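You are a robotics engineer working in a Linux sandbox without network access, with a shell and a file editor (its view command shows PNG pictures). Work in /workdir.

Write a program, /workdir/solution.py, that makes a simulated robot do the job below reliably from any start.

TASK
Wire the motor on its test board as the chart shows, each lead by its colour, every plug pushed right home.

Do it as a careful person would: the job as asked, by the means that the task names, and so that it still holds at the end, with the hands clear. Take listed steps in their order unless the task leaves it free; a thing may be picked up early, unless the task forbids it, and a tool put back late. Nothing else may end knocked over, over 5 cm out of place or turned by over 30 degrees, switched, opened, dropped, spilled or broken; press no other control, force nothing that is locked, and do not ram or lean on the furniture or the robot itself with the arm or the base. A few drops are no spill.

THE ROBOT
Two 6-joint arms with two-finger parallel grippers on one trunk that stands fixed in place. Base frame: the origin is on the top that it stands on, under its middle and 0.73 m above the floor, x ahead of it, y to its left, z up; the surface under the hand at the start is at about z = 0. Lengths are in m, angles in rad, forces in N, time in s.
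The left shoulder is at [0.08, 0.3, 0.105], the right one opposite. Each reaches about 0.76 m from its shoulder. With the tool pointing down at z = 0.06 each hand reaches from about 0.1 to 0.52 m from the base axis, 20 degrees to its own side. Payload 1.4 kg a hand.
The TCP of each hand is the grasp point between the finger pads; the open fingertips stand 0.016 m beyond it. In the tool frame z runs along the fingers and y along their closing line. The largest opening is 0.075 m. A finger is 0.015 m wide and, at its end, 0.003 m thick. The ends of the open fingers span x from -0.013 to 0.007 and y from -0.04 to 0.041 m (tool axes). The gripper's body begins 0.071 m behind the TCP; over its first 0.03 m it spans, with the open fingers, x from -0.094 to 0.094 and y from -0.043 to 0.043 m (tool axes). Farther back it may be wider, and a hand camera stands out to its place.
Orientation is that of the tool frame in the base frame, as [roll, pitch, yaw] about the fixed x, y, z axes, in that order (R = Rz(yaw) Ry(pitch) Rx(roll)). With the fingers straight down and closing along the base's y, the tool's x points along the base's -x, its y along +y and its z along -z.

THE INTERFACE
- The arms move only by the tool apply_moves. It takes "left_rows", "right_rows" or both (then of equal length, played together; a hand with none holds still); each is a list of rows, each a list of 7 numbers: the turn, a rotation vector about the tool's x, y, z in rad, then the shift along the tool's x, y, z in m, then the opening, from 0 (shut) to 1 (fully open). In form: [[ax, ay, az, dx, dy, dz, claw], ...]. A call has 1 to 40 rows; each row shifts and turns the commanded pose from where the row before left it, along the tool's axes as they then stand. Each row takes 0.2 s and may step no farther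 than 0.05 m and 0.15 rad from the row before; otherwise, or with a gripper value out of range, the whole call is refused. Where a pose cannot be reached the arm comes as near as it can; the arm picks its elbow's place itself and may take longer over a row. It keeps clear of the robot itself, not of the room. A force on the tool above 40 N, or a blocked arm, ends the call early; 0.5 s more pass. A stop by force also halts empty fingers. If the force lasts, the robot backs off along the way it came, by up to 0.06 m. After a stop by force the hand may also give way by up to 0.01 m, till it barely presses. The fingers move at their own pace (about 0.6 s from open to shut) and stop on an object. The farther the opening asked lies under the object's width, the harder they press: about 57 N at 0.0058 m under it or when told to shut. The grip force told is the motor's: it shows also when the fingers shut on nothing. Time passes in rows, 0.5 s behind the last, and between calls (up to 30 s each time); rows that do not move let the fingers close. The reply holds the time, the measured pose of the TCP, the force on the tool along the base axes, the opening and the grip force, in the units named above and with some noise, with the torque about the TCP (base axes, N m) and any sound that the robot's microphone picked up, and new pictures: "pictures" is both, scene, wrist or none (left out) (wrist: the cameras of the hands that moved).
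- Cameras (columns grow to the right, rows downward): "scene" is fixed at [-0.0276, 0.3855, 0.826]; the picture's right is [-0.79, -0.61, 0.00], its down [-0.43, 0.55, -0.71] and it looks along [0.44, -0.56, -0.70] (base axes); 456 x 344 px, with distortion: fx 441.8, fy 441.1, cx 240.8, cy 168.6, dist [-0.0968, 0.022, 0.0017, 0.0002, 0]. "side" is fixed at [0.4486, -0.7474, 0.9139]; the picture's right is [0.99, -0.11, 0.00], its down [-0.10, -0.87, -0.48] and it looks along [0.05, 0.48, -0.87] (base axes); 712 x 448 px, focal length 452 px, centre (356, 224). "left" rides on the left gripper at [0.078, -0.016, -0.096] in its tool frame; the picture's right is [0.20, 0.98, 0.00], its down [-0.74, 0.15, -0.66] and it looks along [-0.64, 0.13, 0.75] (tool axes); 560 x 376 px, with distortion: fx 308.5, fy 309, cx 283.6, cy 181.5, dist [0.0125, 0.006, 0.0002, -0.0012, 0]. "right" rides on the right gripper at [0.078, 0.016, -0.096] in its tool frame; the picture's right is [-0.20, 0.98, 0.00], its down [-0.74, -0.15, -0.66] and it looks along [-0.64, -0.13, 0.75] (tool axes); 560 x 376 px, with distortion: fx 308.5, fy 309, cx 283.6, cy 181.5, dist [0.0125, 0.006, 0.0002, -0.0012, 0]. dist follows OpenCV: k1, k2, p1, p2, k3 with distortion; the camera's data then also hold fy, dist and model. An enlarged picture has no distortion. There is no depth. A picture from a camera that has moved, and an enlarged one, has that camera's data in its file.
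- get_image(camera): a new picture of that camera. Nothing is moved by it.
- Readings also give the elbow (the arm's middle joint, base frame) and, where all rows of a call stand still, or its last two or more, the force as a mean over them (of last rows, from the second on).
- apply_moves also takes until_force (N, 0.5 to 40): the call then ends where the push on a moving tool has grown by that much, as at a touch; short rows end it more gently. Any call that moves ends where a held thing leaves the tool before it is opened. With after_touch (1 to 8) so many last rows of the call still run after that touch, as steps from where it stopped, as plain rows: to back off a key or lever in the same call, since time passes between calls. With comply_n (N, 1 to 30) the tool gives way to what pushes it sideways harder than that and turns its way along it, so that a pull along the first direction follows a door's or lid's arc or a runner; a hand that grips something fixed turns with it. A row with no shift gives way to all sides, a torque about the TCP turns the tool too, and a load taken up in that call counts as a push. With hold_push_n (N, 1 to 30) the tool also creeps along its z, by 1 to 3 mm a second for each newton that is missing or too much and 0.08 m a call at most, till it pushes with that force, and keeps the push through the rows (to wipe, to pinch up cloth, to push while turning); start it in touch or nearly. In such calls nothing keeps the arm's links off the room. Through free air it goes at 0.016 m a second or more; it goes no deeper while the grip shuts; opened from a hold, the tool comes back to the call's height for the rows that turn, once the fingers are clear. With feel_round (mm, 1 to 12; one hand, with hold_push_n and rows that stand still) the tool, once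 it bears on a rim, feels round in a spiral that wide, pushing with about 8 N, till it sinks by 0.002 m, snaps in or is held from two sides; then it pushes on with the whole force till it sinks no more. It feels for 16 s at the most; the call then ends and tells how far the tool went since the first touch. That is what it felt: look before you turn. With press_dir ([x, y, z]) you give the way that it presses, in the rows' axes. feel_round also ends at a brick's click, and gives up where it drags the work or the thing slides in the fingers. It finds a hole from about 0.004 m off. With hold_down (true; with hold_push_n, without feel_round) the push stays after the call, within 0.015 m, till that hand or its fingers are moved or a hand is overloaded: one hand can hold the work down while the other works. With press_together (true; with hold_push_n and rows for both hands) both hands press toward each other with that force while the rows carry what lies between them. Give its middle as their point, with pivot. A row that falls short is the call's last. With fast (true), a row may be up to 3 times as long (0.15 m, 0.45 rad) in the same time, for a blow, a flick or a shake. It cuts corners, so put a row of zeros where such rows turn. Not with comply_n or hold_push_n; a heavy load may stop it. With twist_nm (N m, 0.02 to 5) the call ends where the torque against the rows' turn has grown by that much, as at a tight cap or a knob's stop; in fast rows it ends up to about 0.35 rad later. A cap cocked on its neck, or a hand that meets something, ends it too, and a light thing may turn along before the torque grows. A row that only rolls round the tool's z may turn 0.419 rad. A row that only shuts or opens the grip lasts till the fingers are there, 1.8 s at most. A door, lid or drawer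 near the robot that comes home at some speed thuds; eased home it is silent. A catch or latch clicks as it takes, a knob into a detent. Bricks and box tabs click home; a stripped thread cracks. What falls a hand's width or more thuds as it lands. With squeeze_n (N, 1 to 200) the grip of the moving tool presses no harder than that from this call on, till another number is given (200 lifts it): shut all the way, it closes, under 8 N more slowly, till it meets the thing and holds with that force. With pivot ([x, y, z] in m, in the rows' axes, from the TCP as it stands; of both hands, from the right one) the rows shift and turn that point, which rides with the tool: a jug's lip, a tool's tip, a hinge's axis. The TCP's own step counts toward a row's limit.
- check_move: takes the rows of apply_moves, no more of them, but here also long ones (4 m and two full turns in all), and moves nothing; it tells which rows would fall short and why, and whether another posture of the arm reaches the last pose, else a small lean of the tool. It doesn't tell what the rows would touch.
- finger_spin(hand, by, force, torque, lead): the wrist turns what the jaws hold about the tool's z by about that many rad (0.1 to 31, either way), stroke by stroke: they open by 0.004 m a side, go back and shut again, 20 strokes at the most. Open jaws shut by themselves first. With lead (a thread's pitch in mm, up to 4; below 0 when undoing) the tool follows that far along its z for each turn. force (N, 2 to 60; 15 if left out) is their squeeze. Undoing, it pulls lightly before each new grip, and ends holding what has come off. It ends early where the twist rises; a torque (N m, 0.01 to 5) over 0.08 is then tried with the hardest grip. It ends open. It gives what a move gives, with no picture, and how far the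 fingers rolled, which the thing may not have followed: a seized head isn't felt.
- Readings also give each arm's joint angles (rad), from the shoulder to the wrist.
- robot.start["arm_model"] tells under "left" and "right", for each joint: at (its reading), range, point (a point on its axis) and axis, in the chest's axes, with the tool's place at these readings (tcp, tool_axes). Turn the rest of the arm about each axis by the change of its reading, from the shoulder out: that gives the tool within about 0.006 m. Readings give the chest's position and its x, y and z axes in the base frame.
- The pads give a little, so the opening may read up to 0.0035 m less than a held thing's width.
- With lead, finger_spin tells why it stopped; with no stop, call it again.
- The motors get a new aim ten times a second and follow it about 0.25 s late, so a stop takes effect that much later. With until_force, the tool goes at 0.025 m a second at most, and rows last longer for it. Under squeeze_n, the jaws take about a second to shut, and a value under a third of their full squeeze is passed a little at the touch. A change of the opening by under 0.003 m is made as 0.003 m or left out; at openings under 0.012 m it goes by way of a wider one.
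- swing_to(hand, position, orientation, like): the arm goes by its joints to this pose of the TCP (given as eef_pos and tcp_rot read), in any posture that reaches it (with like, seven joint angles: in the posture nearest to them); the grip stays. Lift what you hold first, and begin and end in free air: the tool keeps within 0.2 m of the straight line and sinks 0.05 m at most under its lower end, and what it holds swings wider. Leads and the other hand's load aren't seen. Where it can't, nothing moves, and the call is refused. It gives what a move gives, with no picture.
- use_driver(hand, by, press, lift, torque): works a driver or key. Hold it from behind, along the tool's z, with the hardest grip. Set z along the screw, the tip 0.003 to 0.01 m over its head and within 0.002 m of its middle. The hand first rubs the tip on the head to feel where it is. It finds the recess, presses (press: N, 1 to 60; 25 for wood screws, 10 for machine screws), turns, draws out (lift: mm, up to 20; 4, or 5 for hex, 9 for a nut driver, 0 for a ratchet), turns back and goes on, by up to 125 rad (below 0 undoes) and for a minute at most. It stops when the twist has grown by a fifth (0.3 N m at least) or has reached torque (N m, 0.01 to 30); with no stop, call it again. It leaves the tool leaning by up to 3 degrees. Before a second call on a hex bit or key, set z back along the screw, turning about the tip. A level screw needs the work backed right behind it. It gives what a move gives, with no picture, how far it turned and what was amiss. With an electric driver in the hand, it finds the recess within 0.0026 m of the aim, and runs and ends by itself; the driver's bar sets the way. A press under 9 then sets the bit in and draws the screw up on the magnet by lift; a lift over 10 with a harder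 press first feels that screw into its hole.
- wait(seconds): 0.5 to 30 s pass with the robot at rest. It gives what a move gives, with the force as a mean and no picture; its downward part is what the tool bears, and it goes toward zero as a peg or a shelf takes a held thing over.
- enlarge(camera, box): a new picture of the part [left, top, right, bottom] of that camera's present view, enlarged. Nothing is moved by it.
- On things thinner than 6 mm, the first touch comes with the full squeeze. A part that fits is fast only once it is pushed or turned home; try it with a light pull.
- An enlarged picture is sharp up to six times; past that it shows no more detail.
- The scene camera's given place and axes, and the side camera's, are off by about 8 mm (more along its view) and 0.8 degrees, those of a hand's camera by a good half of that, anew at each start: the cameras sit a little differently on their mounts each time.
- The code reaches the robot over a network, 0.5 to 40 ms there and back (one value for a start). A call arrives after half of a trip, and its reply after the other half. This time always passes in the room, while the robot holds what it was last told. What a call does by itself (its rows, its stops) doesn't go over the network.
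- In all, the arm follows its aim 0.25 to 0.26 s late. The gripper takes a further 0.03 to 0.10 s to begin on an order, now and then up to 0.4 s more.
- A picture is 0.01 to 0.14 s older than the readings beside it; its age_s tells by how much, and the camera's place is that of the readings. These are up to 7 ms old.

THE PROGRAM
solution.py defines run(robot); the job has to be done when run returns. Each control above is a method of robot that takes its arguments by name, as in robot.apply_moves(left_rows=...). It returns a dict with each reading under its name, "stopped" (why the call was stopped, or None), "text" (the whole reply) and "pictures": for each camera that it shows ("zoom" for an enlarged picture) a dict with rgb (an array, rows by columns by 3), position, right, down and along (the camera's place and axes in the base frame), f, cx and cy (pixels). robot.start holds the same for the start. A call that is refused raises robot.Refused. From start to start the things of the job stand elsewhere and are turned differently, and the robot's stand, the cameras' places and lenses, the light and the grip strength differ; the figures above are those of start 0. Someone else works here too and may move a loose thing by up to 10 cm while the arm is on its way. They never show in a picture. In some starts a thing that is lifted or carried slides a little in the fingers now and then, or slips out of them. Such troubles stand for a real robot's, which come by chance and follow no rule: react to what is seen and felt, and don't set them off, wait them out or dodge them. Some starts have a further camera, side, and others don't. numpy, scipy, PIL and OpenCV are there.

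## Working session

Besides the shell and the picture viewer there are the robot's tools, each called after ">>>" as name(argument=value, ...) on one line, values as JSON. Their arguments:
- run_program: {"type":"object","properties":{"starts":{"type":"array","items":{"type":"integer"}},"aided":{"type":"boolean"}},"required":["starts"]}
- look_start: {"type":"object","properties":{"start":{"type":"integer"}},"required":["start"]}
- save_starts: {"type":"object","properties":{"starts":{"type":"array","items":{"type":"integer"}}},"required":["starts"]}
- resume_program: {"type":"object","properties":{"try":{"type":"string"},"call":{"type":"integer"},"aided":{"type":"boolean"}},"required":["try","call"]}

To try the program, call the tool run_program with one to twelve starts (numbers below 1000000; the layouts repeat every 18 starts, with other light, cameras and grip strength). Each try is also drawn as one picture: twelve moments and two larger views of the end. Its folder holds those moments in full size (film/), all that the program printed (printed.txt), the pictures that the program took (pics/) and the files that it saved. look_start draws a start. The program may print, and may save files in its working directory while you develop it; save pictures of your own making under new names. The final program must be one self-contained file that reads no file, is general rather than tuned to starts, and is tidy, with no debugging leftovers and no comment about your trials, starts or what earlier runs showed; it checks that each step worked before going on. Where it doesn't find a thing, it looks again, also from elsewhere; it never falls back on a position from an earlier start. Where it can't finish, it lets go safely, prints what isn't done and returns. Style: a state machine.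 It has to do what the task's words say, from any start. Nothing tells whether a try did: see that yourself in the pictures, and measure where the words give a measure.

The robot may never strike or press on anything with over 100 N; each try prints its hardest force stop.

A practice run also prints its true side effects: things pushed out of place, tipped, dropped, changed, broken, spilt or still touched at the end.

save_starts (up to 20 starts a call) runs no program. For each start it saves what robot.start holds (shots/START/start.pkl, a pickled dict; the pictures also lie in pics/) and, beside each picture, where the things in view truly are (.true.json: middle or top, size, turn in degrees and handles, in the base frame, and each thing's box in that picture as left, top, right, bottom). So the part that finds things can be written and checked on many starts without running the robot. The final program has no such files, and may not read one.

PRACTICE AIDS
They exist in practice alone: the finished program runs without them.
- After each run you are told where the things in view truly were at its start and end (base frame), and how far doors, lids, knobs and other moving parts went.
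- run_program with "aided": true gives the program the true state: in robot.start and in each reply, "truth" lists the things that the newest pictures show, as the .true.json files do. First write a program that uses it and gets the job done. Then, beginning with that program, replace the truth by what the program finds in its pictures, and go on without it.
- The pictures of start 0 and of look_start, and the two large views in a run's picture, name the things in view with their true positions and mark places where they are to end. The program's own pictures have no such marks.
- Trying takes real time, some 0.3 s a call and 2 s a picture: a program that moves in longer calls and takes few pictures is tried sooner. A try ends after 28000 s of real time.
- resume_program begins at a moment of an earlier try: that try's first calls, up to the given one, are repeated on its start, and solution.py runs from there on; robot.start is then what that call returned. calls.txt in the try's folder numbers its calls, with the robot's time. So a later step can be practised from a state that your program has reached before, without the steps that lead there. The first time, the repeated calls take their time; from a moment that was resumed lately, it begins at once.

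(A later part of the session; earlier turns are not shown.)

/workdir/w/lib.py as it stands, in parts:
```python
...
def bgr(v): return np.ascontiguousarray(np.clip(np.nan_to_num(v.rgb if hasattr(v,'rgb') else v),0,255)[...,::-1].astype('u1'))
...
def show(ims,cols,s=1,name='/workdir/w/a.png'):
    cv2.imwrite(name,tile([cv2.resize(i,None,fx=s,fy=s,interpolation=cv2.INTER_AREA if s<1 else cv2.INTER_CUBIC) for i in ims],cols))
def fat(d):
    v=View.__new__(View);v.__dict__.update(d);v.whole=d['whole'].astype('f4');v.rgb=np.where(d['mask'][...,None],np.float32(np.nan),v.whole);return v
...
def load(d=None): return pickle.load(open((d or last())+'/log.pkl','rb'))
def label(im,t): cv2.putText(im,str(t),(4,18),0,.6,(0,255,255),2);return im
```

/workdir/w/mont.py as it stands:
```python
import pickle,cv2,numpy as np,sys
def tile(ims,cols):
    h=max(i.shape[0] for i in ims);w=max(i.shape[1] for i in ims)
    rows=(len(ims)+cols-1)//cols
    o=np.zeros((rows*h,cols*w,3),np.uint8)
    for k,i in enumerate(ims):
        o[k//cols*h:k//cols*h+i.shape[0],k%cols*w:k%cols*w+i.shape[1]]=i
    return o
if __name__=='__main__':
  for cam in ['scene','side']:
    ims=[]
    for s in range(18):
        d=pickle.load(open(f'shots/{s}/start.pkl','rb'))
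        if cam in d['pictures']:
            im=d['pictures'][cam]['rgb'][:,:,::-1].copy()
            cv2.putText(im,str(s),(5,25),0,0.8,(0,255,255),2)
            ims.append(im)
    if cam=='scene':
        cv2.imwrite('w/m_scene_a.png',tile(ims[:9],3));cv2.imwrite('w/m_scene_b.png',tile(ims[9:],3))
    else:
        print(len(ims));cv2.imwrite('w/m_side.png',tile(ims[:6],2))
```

```bash
cd /workdir; sed -n 300,570p s/i_job.py; cat w/dev.py w/f.py w/l.sh w/lib.py w/t14.py w/ed.py
```

```text
        if self.anchor is None and self.landed != self.colour:
            return self.hoist
        return self.rear if grasp.firm and arm is self.worker else self.lay

    def side(self):
        """The side of the board, as the sign of its x, on which the moving arm is to put the lead down."""
        return np.sign(SOCKETS[self.socket][0] if self.arm is self.worker else ap(inv(self.B), self.arm.base)[0])

    def hoist(self):
        """Lift the lead till it hangs free of the others, and pay it out on the bare table beside its sockets."""
        arm, sign = self.arm, self.side()
        for height in (.15, .3, .42, HOIST):
            self.travel(self.over(self.plug.at(.09), height), pace=.5, rest=0)
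        arm.send([], rest=6)
        film(self)  #D
        spots = ap(self.B, grid(.28, .37, -.12, .11, .02, 0).reshape(-1, 3) * [sign, 1, 1])
        self.loose[self.colour] = []
        cost = np.abs(np.linalg.norm(spots - self.hole(self.socket), axis=1) - .22) / 2 + np.abs(np.linalg.norm(spots - arm.base, axis=1) - .33) / 2
        spot = spots[(cost - np.minimum(distances(self.clutter(), spots), .17)).argmin()]
        drop, end = spot - .07 * unit(spot - arm.base), ap(self.B, [.22 * sign, SOCKETS[self.socket][1] / 2, 0])
        self.travel(self.over(drop, HOIST), pace=.4, rest=5)
        for t, height in ((0, .4), (.1, .33), (.5, .25), (.8, .16), (1, .08)):
            self.travel(self.over(drop + t * (end - drop), height), pace=.4, rest=0)
        self.loose[self.colour] = [Plug(spot, unit(spot - end))]
        self.landed = self.colour if arm is self.worker else None
        P('  spot', ap(inv(self.B), spot)); film(self)  #D
        if self.upright:
            return self.hover
        return self.rear if self.grasp.firm and arm is self.worker else self.lay

    def lay(self):
        """Put the plug down where the working arm can take it well."""
        arm, clutter, way, options = self.arm, self.clutter(), np.sign(grip_angle(self.held)), []
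        home = ap(self.B, [.25 * self.side(), -.02, 0]) if self.anchor is None else self.anchor
        for at in ap(self.B, grid(-.33, .34, -.24, .1, .03, BODY_RADIUS).reshape(-1, 3)):
            cost = np.linalg.norm(at - home) + 3 * max(.075 - distances(clutter, at[None])[0], 0)
            cost += np.interp(np.linalg.norm(at - self.worker.base), [.15, .27, .38, .6], [.3, 0, 0, .3]) + .3 * np.linalg.norm(at - arm.T[:3, 3])
            for turn in rad([0, -30, 30, -60, 60]):
                axis = way * heading(bearing(arm.base - at) + turn)
                options.append((cost + .03 * abs(turn), Plug(at + MIDDLE * axis, axis)))
        for _, plug in sorted(options, key=lambda option: option[0]):
            for tilt in sorted(range(0, 36, 5), key=lambda tilt: abs(grip_angle(self.held) - way * np.pi / 2 - rad(tilt))):
                pitch = grip_angle(self.held) - way * np.pi / 2 - rad(tilt)
                T = shifted(Grasp(way, 0, 0, tilt).pose(plug), (.002 + abs(np.sin(pitch)) * (GRIP_BACK if way * pitch < 0 else .018)) * UP)
                q = arm.reach(T)
                if q is not None and arm.room(q, self.solids(), OPEN_TO_PASS, -.02, False) > .005:
                    self.travel(arm.lean(shifted(T, .04 * UP)), pace=.6, rest=0)
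                    arm.follow(arm.line(T), pace=.4)
                    self.loose[self.colour].insert(0, plug)
                    self.let_go()
                    P('  laid', ap(inv(self.B), plug.at(MIDDLE)), tilt); film(self)  #D
                    return self.choose
        raise Trouble('no place to lay the plug')

    def rear(self):
        """Turn the plug between the lightly shut fingers, with its tip against the foot of the plate."""
        arm, held = self.arm, self.held
        rearing = plan_rearing(arm, held, self.B, self.clutter(), self.hole(self.socket) if self.anchor is None else self.anchor)
        if rearing is None:
            return self.lay
        lean, tilt, toward = rearing.lean, rearing.tilt, rearing.toward
        P('  site', ap(inv(self.B), rearing.corner), round(deg(bearing(self.B[:3, :3].T @ toward))), deg([lean, tilt]))  #D
        T = rearing.pose(lean, tilt)
        self.travel(arm.lean(shifted(T, .035 * UP - .012 * toward)), floor=.01, pace=.7, rest=0)
        arm.follow(arm.line(shifted(T, .002 * UP - .008 * toward)), pace=.5)
        arm.settle(shifted(T, .002 * UP - .008 * toward), held.tip, .002, tries=3)
        arm.follow(arm.line(T, step=.004), push=2.5 * toward, point=held.tip, pace=.3)
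        rearing.corner = rearing.corner - toward * (arm.miss(T, GRIP_POINT, 0)[:3] @ toward)
        P('  wall', (arm.miss(T, GRIP_POINT, 0)[:3] @ np.c_[toward, UP] * 1000).round(1))  #D
        arm.grip(0, 1)
        push = 3.5
        trace = []  #D
        for _ in range(20):
            if lean < rad(40):
                tilt += np.clip(rearing.last_tilt - tilt, -rad(7), rad(7))
            aim = arm.lean(rearing.pose(max(lean - rad(12), UPRIGHT_ANGLE), tilt), GRIP_POINT)
            arm.follow([aim], push=push * toward - UP, point=GRIP_POINT, pace=.3)
            before, lean = lean, np.arcsin(np.clip((rearing.corner - ap(arm.T, GRIP_POINT)) @ toward / rearing.length, -1, 1))
            trace.append(f'{push:.1f}:{deg(lean):.0f}/{ap(arm.T, GRIP_POINT)[2] * 1000:.0f}')  #D
            if lean < 2 * UPRIGHT_ANGLE and abs(tilt - rearing.last_tilt) < rad(1):
                break
            push = np.clip(push + np.interp(before - lean, rad([2, 6, 14]), [.7, 0, -1.]), 1.5, 7)
        P('  arc', *trace)  #D
        arm.grip(0)
        self.hold(held_plug(WORK_ANGLE))
        self.shift(.015 * UP - .025 * toward)
        self.held_views, first = [], self.look_in_hand()
        self.shift(.03 * UP)
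        self.measure_held(first, self.look_in_hand())
        if not .028 < (self.held.tip - GRIP_POINT) @ self.held.axis < .047:
            raise Trouble('the plug is not held by its body')
        return self.hover

    # ---- the states: plugging it in
    def hover(self):
        arm, hole = self.arm, self.hole(self.socket)
        self.bearing = plan_plugging(arm, self.held, hole, self.solids())
        if self.bearing is None:
            raise Trouble('the plug is held askew')
        self.travel(arm.lean(plugging_pose(self.held, hole + .05 * UP, UP, self.bearing)), floor=.04, pace=.7)
        first = self.look_in_hand()
        arm.follow(arm.line(plugging_pose(self.held, hole + .015 * UP, UP, self.bearing), self.held.tip), pace=.5, rest=3)
        self.measure_held(first, self.look_in_hand())
        self.misses = 0
        return self.aim

    def aim(self):
        arm, board = self.arm, self.board_here()[0]
        self.mouth, self.up = ap(board, [*SOCKETS[self.socket], TOP]), board[:3, 2]
        aside = .0013 * heading(2.4 * self.misses) * (self.misses > 1)
        self.goal = plugging_pose(self.held, self.mouth + aside, self.up, self.bearing)
        arm.follow(arm.line(shifted(self.goal, .005 * self.up), self.held.tip, .004), pace=.3)
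        miss = arm.settle(shifted(self.goal, .0025 * self.up), self.held.tip, .0008, upright=.3)
        P('  aimed', round(miss * 1000, 1), self.off())  #D
        return self.enter

    def off(self):  #D
        return (self.arm.miss(self.goal, self.held.tip, 57.3) * [1000, 1000, 1000, 1, 1, 1]).round(1)  #D

    def bear(self, force):
        """Push the held plug along its socket; tells whether it was heard to snap in."""
        return 'snap' in self.arm.follow([self.arm.q], push=-force * self.up, point=self.held.tip, pace=.3)

    def depth(self):
        return (self.mouth - ap(self.arm.T, self.held.tip)) @ self.up

    def enter(self):
        """Set the pin in lightly. If it stands on the rim instead, learn from that touch where its tip is."""
        arm, sunk = self.arm, shifted(self.goal, -.004 * self.up)
        arm.follow(arm.line(sunk, self.held.tip, .003), pace=.2)
        trace = [self.off()[:3]]  #D
        for _ in range(3):
            if self.depth() < .0025:
                arm.settle(sunk, self.held.tip, .0005, upright=.3, tries=1)
                trace.append(self.off()[:3])  #D
        self.bear(8)
        P('  entry', *trace, '8N', self.off())  #D
        if self.depth() > .006:
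            return self.press
        self.misses += 1
        self.bear(2)
        first, board = self.look_in_hand(), inv(arm.T) @ self.board_here()[0]
        self.shift(.015 * self.up, .3)
        self.measure_held(first, self.look_in_hand())
        mouth, up, eye = ap(board, [*SOCKETS[self.socket], TOP]), board[:3, 2], arm.mount[:3, 3]
        tip = eye + (self.held.tip - eye) * ((mouth - eye) @ up) / ((self.held.tip - eye) @ up)
        P('  MISS', (self.held.tip - mouth) * 1000, (tip - mouth) * 1000)  #D
        if self.misses > 5:
            raise Trouble('the pin does not find the socket')
        if np.linalg.norm(tip - self.held.tip) < .003 and np.linalg.norm(tip - mouth) > .002:
            self.hold(Plug(tip, self.held.axis))
        return self.aim

    def press(self):
        """Push harder by steps, till one step after the snap."""
        self.snapped = False
        trace = []  #D
        for force in range(15, 34, 3):
            heard = self.bear(force)
            trace.append(f'{force}:{self.off()[2]}/{self.arm.reply[self.arm.hand + "_contact_force"][2]}' + '*' * heard)  #D
            if self.snapped:
                break
            self.snapped = heard
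        P('  press', *trace, self.off())  #D
        self.bear(0)
        return self.release

    def release(self):
        self.seated[self.socket] = self.colour
        self.loose[self.colour] = self.loose[self.colour][:self.anchor is None]
        self.let_go()
        self.standing_out(self.board_here(0)[0], self.socket)
        film(self)  #D
        return self.choose

    # ---- the states: putting right
    def regrip(self, name):
        """Take hold of a plug that stands in a socket."""
        self.use(self.worker)
        arm, held, self.socket = self.arm, held_plug(WORK_ANGLE), name
        self.bearing = plan_plugging(arm, held, self.hole(name), self.solids())
        if self.bearing is None:
            raise Trouble('the plug in the socket is out of reach')
        arm.gap = OPEN_TO_PASS + .006
        self.travel(arm.lean(plugging_pose(held, self.hole(name) + .03 * UP, UP, self.bearing)))
        board = self.board_here(0)[0]
        out = self.standing_out(board, name) or 0
        self.mouth, self.up = ap(board, [*SOCKETS[name], TOP]), board[:3, 2]
        self.goal = plugging_pose(held, self.mouth, self.up, self.bearing)
        T = shifted(self.goal, (out - PIN_LENGTH) * self.up)
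        arm.follow(arm.line(T), pace=.4)
        arm.settle(T, GRIP_POINT, .0015, tries=4)
        arm.grip(0)
        if not self.grips():
            raise Trouble('the grip missed the plug')
        self.hold(held)

    def unplug(self):
        """Draw the lead's first plug again, so that the lead can be paid out afresh."""
        self.regrip(next(name for name in self.wiring[self.colour] if name in self.seated))
        start = ap(self.arm.T, self.held.tip)
        for force in range(6, 34, 3):
            self.bear(-force)
            P('  pull', force, self.off())  #D
            if (ap(self.arm.T, self.held.tip) - start) @ self.up > .02:
                break
        else:
            raise Trouble('the plug does not come out')
        del self.seated[self.socket]
        self.anchor, self.upright, self.held_views, self.setbacks = None, True, [], 0
        self.shift(.03 * UP)
        self.plug = self.held.moved(self.arm.T)
        return self.hoist

    def inspect(self):
        self.use(self.worker)
        self.socket = None
        self.arm.gap = .015
        for names in (('L', 'N', 'PE'), ('U1', 'U2', 'E'), ('Z1', 'Z2', 'C1', 'C2')):  #D
            for _ in range(2):  #D
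                q = vantage(self.arm, np.mean([self.hole(name) for name in names], 0) + .02 * UP, self.solids(.2), self.eyes[-2:], .22)  #D
                if q is None: continue  #D
                self.travel(q, floor=.1); self.eyes.append(self.arm.eye); self.socket = names[0]  #D
                try: board = self.board_here()[0]  #D
                except Trouble: P('  no board'); continue  #D
                finally: self.socket = None  #D
                for name in names:  #D
                    if name in self.seated: self.standing_out(board, name)  #D
        return self.finish

    def finish(self):
        self.park()
        film(self, .3)  #D
        for colour in COLOURS:
            for name in self.wiring[colour]:
                if name not in self.seated:
                    print(f'Not done: the {colour} lead is not plugged into {name}.')
        return None

    def drop(self):
        self.let_go()
        return self.choose

    def recover(self, state):
        """The state that follows when one has had trouble."""
        self.setbacks += 1
        if self.wiring is None or state in (self.finish, self.inspect):
            return None
        if self.held and self.grips() and state not in (self.lay, self.unplug, self.press, self.drop):
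            return self.lay
        if self.arm.gap == 0:
            return self.drop
        if self.anchor is not None and state != self.unplug and self.setbacks % 3 == 0:
            return self.unplug
        return self.choose


def run(robot):
    job = Job(robot)
    state = job.find_board
    while state:
        P(state.__name__, getattr(job, 'colour', ''), getattr(job, 'socket', ''), 'call', robot.calls)  #D
        try:
            state = state()
        except (Trouble, ValueError) as why:
            P('TROUBLE', why if isinstance(why, Trouble) else traceback.format_exc()); film(job)  #D
            TROUBLES.append(why)  #D
            if len(TROUBLES) > STOP: return  #D
            state = job.recover(state)


# ======================= DEV ONLY
import pickle,time,traceback,re
STOP=7;CALLS=[];AIMS=[]
np.set_printoptions(precision=3,suppress=True,linewidth=190)
LOG=open('log.txt','w');REC=[];LAST=[None];TROUBLES=[];FILM=[0]
def P(*a): print(*a,file=LOG,flush=True)
def save(): pickle.dump(REC,open('log.pkl','wb'));pickle.dump((CALLS,AIMS),open('calls.pkl','wb'))
_send=Arm.send
def _send2(self,*a,**k):
    r=_send(self,*a,**k);self.aim is None or AIMS.append((self.robot.calls,self.aim.copy(),self.read.copy(),self.spring.copy(),self.lag.copy()));return r
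Arm.send=_send2
def slim(v):
    d=dict(v.__dict__);d['mask']=np.isnan(v.rgb[...,0]);d['whole']=v.whole.astype('u1');del d['rgb'];return d
_look=Arm.look
def _look2(self,*a,**k):
    LAST[0]=_look(self,*a,**k);return LAST[0]
Arm.look=_look2
def keep(tag,job,**k):
    a=job.arm;REC.append(dict(tag=tag,v=slim(LAST[0]),mount=a.mount,T=a.T,span=a.span,B=job.B,C=job.C,colour=getattr(job,'colour',None),socket=getattr(job,'socket',None),seated=dict(job.seated),hand=a.hand,**k))
def film(job,half=.48):
    r=job.robot;cam='side' if 'side' in r.start['pictures'] and job.worker.hand=='right' else 'scene'
    v=View(r.start['pictures'][cam]);pt=ap(job.B,[0,0,.05]);u,w=v.pixels(pt);h=min(v.f[0]*half/np.linalg.norm(pt-v.T[:3,3]),v.size[0]/2);H=h*2/3
    u=np.clip(u,h,v.size[0]-h);w=np.clip(w,H,v.size[1]-H)
    im=np.asarray(r.enlarge(camera=cam,box=[int(u-h),int(w-H),int(u+h),int(w+H)])['pictures']['zoom']['rgb']).astype('u1')
    import sys
    REC.append(dict(tag='film',im=im,text=f"{FILM[0]} {sys._getframe(1).f_code.co_name} {getattr(job,'socket','')}"));FILM[0]+=1
class Counted:
    def __init__(s,r): s.r=r;s.calls=0;s.start=r.start;s.Refused=r.Refused
    def __getattr__(s,n):
        f=getattr(s.r,n)
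        def g(**k):
            s.calls+=1;r=f(**k)
            if n not in('get_image','enlarge','check_move'):
                odd=[l for l in r['text'].split('\n') if l.split(':')[0] not in r]
                CALLS.append((s.calls,n,{a:(len(b) if 'rows' in a else b) for a,b in k.items()},odd,{a:b for a,b in r.items() if a not in('text','pictures')}))
            return r
        return g
_run=run
def run(robot):
    try:_run(Counted(robot))
    except Exception:P(traceback.format_exc())
    finally:P('cpu',time.process_time());save()
# f.py run tag(s) cols scale [first [count]]
exec(open('/workdir/w/lib.py').read())
a=sys.argv;d=last() if a[1]=='-' else glob.glob(f'/workdir/runs/{a[1]}*')[0];R=[r for r in load(d) if r['tag'] in a[2].split(',')]
sel=list(enumerate(R))
if len(a)>5:
    sel=[sel[int(i)] for i in a[5].split(',') if i] if ',' in a[5] else sel[int(a[5]):][:int(a[6]) if len(a)>6 else 99]
ims=[]
for n,r in sel:
    if 'im' in r:ims.append(label(np.ascontiguousarray(r['im'][...,::-1]),r['text']));continue
    v=fat(r['v']);im=bgr(v.whole)
    for c,ps in r.get('loose',{}).items():
        for tip,ax,sc in ps:
            uv=v.pixels(np.array([tip,tip-.055*ax]));dots(im,uv[0],(0,255,255),2);dots(im,uv[1],(255,0,255),2);cv2.putText(im,f'{c[:2]}{sc:.1f}',tuple(uv[1].astype(int)),0,.45,(0,255,255),1)
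    if 'held' in r:
        p=Plug(*r['held']).moved(inv(r['mount']));dots(im,v.project(plug_points(p.tip,p.axis,plug_edges()[0])),(0,255,255))
    if 'fit' in r:
        p=Plug(*r['fit']).moved(inv(v.T));dots(im,v.project(plug_points(p.tip,p.axis,plug_edges()[0])),(0,255,255))
    if r.get('CB') is not None:dots(im,v.project(ap(r['CB'],EDGE)),(255,0,255))
    ims.append(label(im,f"{n} {r['tag']} {r['socket']}"))
print(d,len(R));show(ims,int(a[3]),float(a[4]))
#!/bin/bash
# compact log: l.sh run [from-pattern]
d=$(ls -d /workdir/runs/${1/-/}* | tail -1); echo $d
python3 - "$d" "$2" <<'F'
import sys,re
L=open(sys.argv[1]+'/log.txt').read().split('\n');skip=sys.argv[2] or 'choose|approach|  gap|enter |press |release|hover|aim |plan |pick |  wall|chart|read_chart|find_board|hoist|rear '
out=''
for l in L:
    if re.match('^('+skip+')',l):continue
    l=re.sub(r'(\d\.\d)\d\d(?=[ \]])',r'\1',l) if re.match(r'  (lying|held|joint|board|grip|MISS)',l) else l
    l=re.sub(r'\s+',' ',l).replace('[ ','[').replace(' ]',']')
    out+=('\n' if not l.startswith(' ') or re.match(' (site|aimed)',l) else ' |')+l
print(out)
F
import glob,pickle,json,sys,os,time
sys.path.insert(0,'/workdir/w')
for f in sorted(glob.glob('/workdir/s/*.py')):exec(compile(open(f).read(),f,'exec'))
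from mont import tile
np.set_printoptions(precision=4,suppress=True,linewidth=170)
def truth(s,name):
    out=[]
    for f in glob.glob(f'/workdir/shots/{s}/pics/*.true.json'):
        for t in json.load(open(f))['things']:
            if t['name']==name and all(t['centre']!=o['centre'] for o in out):out.append(t)
    return out
def bgr(v): return np.ascontiguousarray(np.clip(np.nan_to_num(v.rgb if hasattr(v,'rgb') else v),0,255)[...,::-1].astype('u1'))
def dots(im,uv,c,r=1):
    for u in np.reshape(uv,(-1,2)):
        if np.abs(u).max()<3000:cv2.circle(im,tuple((u*16).astype(int)),r*16,c,-1,cv2.LINE_AA,4)
def show(ims,cols,s=1,name='/workdir/w/a.png'):
    cv2.imwrite(name,tile([cv2.resize(i,None,fx=s,fy=s,interpolation=cv2.INTER_AREA if s<1 else cv2.INTER_CUBIC) for i in ims],cols))
def fat(d):
    v=View.__new__(View);v.__dict__.update(d);v.whole=d['whole'].astype('f4');v.rgb=np.where(d['mask'][...,None],np.float32(np.nan),v.whole);return v
def last(): return sorted(glob.glob('/workdir/runs/*'))[-1]
def load(d=None): return pickle.load(open((d or last())+'/log.pkl','rb'))
def label(im,t): cv2.putText(im,str(t),(4,18),0,.6,(0,255,255),2);return im
exec(open('w/lib.py').read())
R=[r for r in load('runs/038_start0') if r['tag']=='held'];ims=[]
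for r in R:
    vs=[fat(v) for v in r['views']]+[fat(r['v'])]
    for a,ah in ((25,.031),(30,.029),(35,.028),(42,.026)):
        p=find_held(vs,r['mount'],r['colour'],[held_plug(rad(a),ah)],[]);print(a,p.tip*1000,deg(grip_angle(p)).round(1),p.score.round(2),np.cross(p.tip-GRIP_POINT,p.axis)[1].round(4),((p.tip-GRIP_POINT)@p.axis).round(4))
        if a==35:
            im=bgr(vs[-1].whole*1.5);q=p.moved(inv(r['mount']));dots(im,vs[-1].project(plug_points(q.tip,q.axis,plug_edges()[0])),(0,255,255));ims.append(im[100:,180:400])
    ims.append(bgr(np.dstack([*colour_maps(vs[-1].whole,'brown',2),0*vs[-1].whole[...,0]])*255)[100:,180:400])
show(ims,4,1.6)
def sub(f,a,b,n=1):
    f='/workdir/'+f;s=open(f).read();assert s.count(a)>=1,(f,a);open(f,'w').write(s.replace(a,b) if n==0 else s.replace(a,b,n))
def between(f,a,b,new):
    f='/workdir/'+f;s=open(f).read();i=s.index(a);j=s.index(b,i+1) if b else len(s);open(f,'w').write(s[:i]+new+s[j:])
```

```bash
cd /workdir; ls runs | tail -12; python3 w/f.py 037 film 4 0.8; bash w/l.sh 037 | head -40
```

```text
029_start12
029_start9
030_start13
031_start13
032_start13
033_start13
034_start13
035_start13
036_start13
037_start13
038_start0
038_start13
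/workdir/runs/037_start13 14
/workdir/runs/037_start13

cal left 8 0.8 True [-0.785 -0.215 -1.305 -0.993 -0.072 0.076] [0.297 0.131] -91.56940819489223
seek brown L call 31 | plan left [0.292 0.105 0.006] 176 1.61 1 [0. 0. 35.] | lying [0.0 5.21 0.] 0 1.75 fit [0.4 -5.4 -4.1] [0.9 -0.2] 0.66 | lying [-2.2 5.2 4.1] -1 1.71 fit [0.3 -5.7 -4.5] [0.7 -0.2] 0.59 | grip 0.0105 [-2.6 -1.1 14.0] 125 | spot [-0.34 0.04 0.]
lay brown L call 91 | laid [-0.24 0.09 0.006] 35
seek brown L call 100 | plan left [-0.241 0.108 0.006] -52 1.53 1 [0. 0. 0.] | lying [-1.7 -3.2 0.] 0 1.72 fit [0.08 0.6 -2.7] [-1.8 -4.0] 0.5 | lying [-0.6 -3.79 2.7] 2 1.74 fit [2.8 2.87 -4.7] [-2.08 -0.4] 0.57 | grip 0.0105 [-4.5 -4.71 13.3] 89
 site [-0.167 -0.005 0.002] 0 [68. 21.34] | arc 3.5:52/22 2.5:39/26 1.6:30/31 1.5:25/32 1.8:20/34 | held [13.1 0.5 41.7] [32.5 0.3] 0.56 | held [12.8 0.5 42.3] [33.3 0.1] 0.64 | both [13.062 0.524 41.865] [32.832 0.423] 0.61 | board [-1.7 1.2 -0.5] [0.4 0.2 -0.1] 10 6 0 0 0 0 0 0 0 0
 aimed 0.7 [-0.1 0. -1.7 -0.4 -0.5 -0.4] | enter [0.1 -0.6 3.6 -0.1 -0.1 0.1] | 8 N [0.9 -0.1 9.1 0.2 -0.1 0.2] | press 15:12.1/10.8 18:13.4/12.3 21:15.5/15.4 24:20.4/15.7* 27:21.2/18.7 [5.4 -0.6 21.2 -0.1 -1.4 0.4] | board [-1.7 1.5 -0.3] [0.2 0.1 -0.0] 7 2 0 0 0 0 0 0 0 0 | out L 0.6 0.67
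seek brown U1 call 184 | plan left [-0.351 0.02 0.006] -168 1.61 1 [0. 0. 0.] | lying [1.1 -2.5 0.] 0 1.66 fit [-0.3 0.2 -0.6] [-0.2 0.5] 0.7 | lying [1.2 -0.8 0.6] -2 1.7 fit [-0.2 -0.4 -0.9] [1.7 0.6] 0.75 | grip 0.0105 [-1.4 2.9 9.9] 91
 site [-0.167 -0.02 0.002] 0 [68. 23.137] | arc 3.5:54/22 2.5:40/29 1.5:28/35 1.5:16/37 1.5:12/38 1.9:13/38 | held [9.1 0.8 47.8] [24.3 0.6] 0.66 | held [15.2 -0.0 45.2] [32.5 -0.44] 0.59 | board [-0.1 1.4 0.1] [0.1 -0.11 0.1] 8 10 10 10 5 0 10 0 0 0
 aimed 0.7 [0.4 0.1 -3.1 -0.5 -0. -0.6] | enter [3. -2.6 1. -0.1 0. 0.3] | 8 N [3.3 -2.6 1.4 0.1 -0.1 0.5] | held [10.9 0.1 43.4] [21.37 0.0] 0.55 | board [-0.7 1.2 -0.0] [0.2 0.0 0.3] 8 10 10 10 10 5 10 0 0 0 | MISS [-2.1 2.9 -2.4] [-5.0 3.4 3.3] | board [-0.7 0.9 0.3] [0.1 -0.0 0.2] 8 10 10 10 6 0 10 0 0 0
 aimed 0.7 [0.5 0.3 -3.4 -0.3 -0.2 0.3] | enter [-0.4 -0.6 -3. -0.1 0.2 0.1] | 8 N [0.3 -0.7 -2. -0.1 0. 0.3] | held [9.1 0.6 48.1] [24.8 0.2] 0.68 | both [9.144 0.542 48.13] [24.786 0.164] 0.71 | board [-0.7 1.0 -0.6] [0.2 0.0 0.1] 8 10 10 9 7 3 10 0 0 0 | MISS [-3.4 1.0 1.2] [-3.5 1.0 1.4] | board [-0.3 1.28 0.13] [0.2 0.1 0.1] 8 10 10 10 5 0 10 0 0 0
 aimed 0.8 [0.6 -0.2 -4.1 -0.3 0.2 -0.2] | enter [2.9 -2.6 0.3 -0.6 -0.3 -0.2] | 8 N [3.4 -2.9 0.8 -0.4 -0.7 0.4] | held [9.2 0.5 48.0] [24.9 0.1] 0.66 | both [9.204 0.547 48.024] [24.804 0.164] 0.66 | board [-0.7 1.1 -0.2] [0.28 0.1 0.1] 8 10 10 10 10 6 10 0 0 0 | MISS [2.4 1.5 -1.3] [2.24 1.6 -1.0] | board [-0.57 0.8 0.25] [0.1 0.0 0.1] 8 10 10 10 7 2 10 0 0 0
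 aimed 0.8 [0.4 -0.7 -3.2 0. -0. -0.1] | enter [2.2 -1.9 0.6 -0.4 -0.4 0.] | 8 N [2.5 -1.9 1.6 -0.4 -0.7 0.] | held [9.2 0.5 47.97] [24.9 0.1] 0.65 | both [9.236 0.574 47.985] [24.833 0.185] 0.69 | board [-0.7 1.1 -0.3] [0.3 0.0 0.2] 8 10 10 9 10 6 10 0 0 0 | MISS [1.45 2.7 -0.9] [1.2 2.8 -0.5] | board [-0.3 1.0 0.2] [0.1 -0.0 0.1] 8 10 10 10 7 2 10 0 0 0
 aimed 0.6 [0.2 0.1 -4.8 -0.4 -0.1 -0.1] | enter [1.9 -2.1 0.4 -0.1 0.2 0.] | 8 N [2.6 -2.4 0.8 0.3 0.1 0.3] | held [9.3 0.5 47.9] [25.1 0.1] 0.66 | both [9.31 0.57 47.969] [24.98 0.17] 0.65 | board [-0.6 1.08 -0.0] [0.2 0.0 0.1] 8 10 10 10 10 6 10 0 0 0 | MISS [2.8 1.99 -1.6] [2.6 2.0 -1.2] | board [-0.6 0.7 0.4] [0.1 -0.1 0.0] 8 10 10 10 7 2 10 0 0 0
 aimed 0.5 [-0.4 -0. -3.2 -0. 0.5 0.1] | enter [-0.1 -1.3 5.3 -0.2 -0.1 0.1] | 8 N [0.6 -1.3 11.5 -0.3 -0.6 0.1] | press 15:13.3/12.3 18:18.6/11.5* 21:18.9/15.6 [2.7 -2.6 18.9 -0.7 -1.3 0.2] | board [-0.5 0.8 0.2] [0.15 -0.0 0.0] 8 10 8 6 0 0 10 0 0 0 | out U1 0.2 0.83
seek blue N call 350 | plan left [0.244 -0.157 0.006] -159 1.64 1 [0. 0. 0.]
TROUBLE no clear way
seek blue N call 358
TROUBLE no clear way
seek blue N call 359
TROUBLE no clear way
seek blue N call 360
TROUBLE no clear way
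seek blue N call 361
TROUBLE no clear way
seek blue N call 362
TROUBLE no clear way
cpu 51.159085265
```

View /workdir/w/a.png

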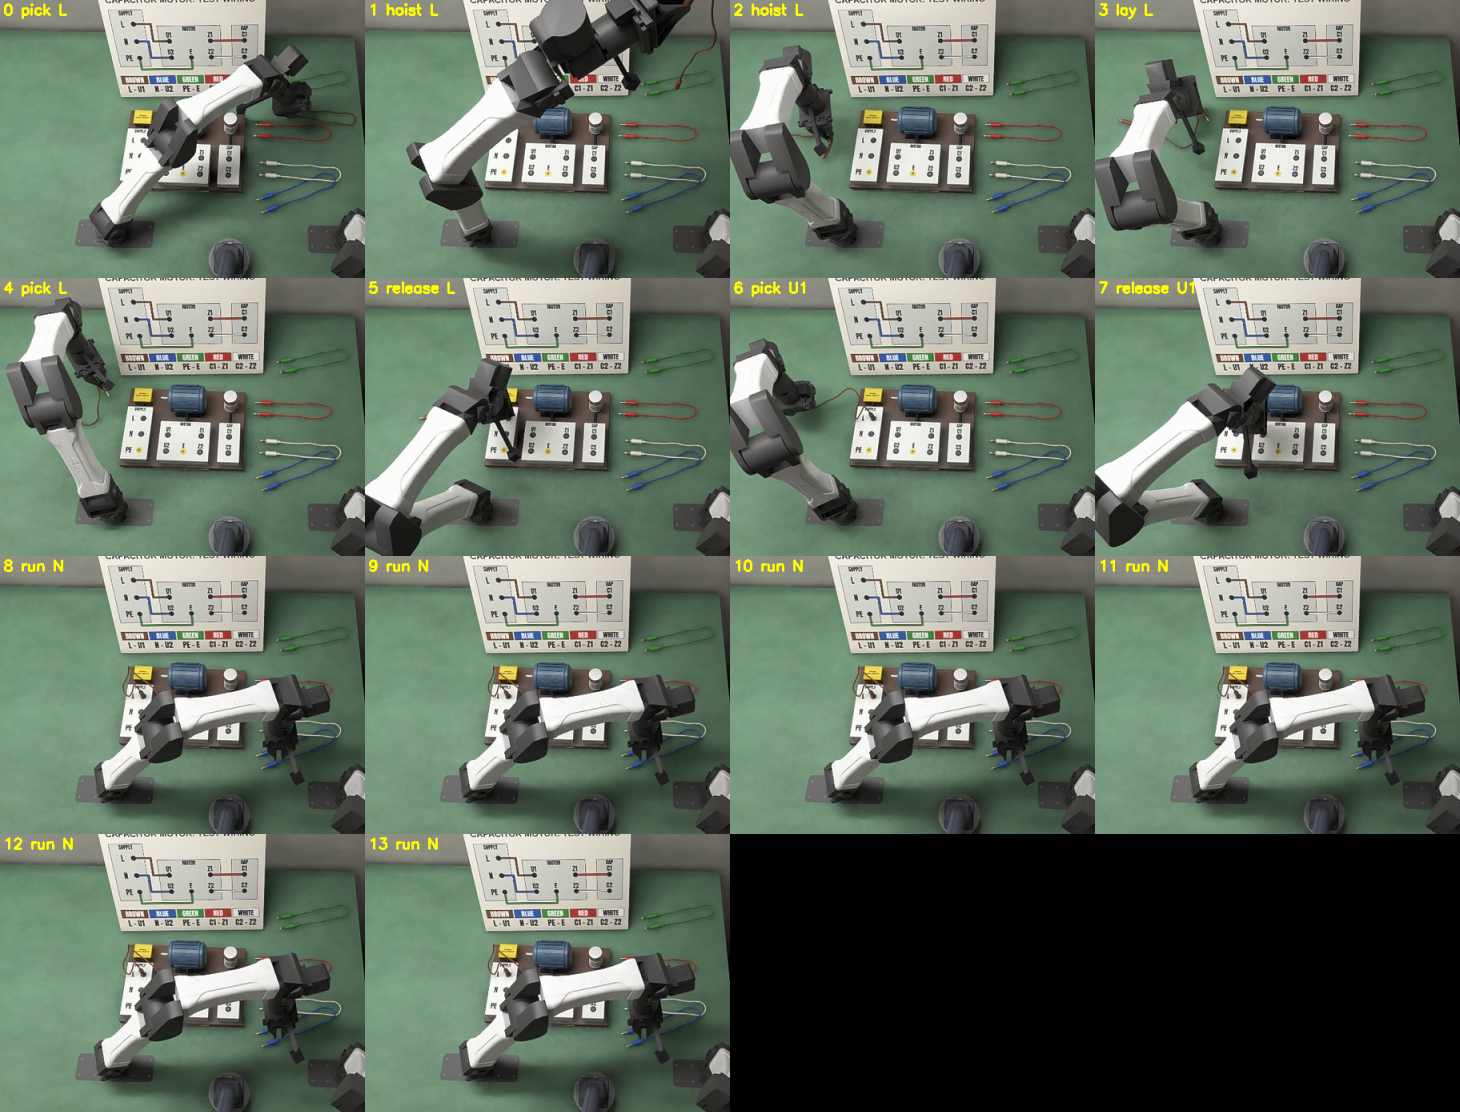

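```bash
cd /workdir; cat > w/t15.py <<'E'
exec(open('w/lib.py').read())
ims=[]
for d in ('031_start13','032_start13','034_start13','037_start13','038_start0'):
    R=[r for r in load('runs/'+d) if r['tag']=='held']
    print(d,len(R),[r['colour'] for r in R],R[0]['v']['whole'].shape,R[0]['v']['f'])
    for r in R[:4]:
        v=fat(r['v']);im=bgr(v.whole*1.3);ims.append(label(im[:, 130:430].copy(),d[:3]))
show(ims,5,1.0)
E
python3 w/t15.py
```

```text
031_start13 5 ['blue', 'blue', 'brown', 'red', 'red'] (375, 560, 3) [783. 783.]
032_start13 3 ['brown', 'brown', 'brown'] (375, 560, 3) [783. 783.]
034_start13 2 ['brown', 'brown'] (375, 560, 3) [783. 783.]
037_start13 9 ['brown', 'brown', 'brown', 'brown', 'brown', 'brown', 'brown', 'brown', 'brown'] (375, 560, 3) [783. 783.]
038_start0 2 ['brown', 'brown'] (375, 560, 3) [713.4 713.4]
```

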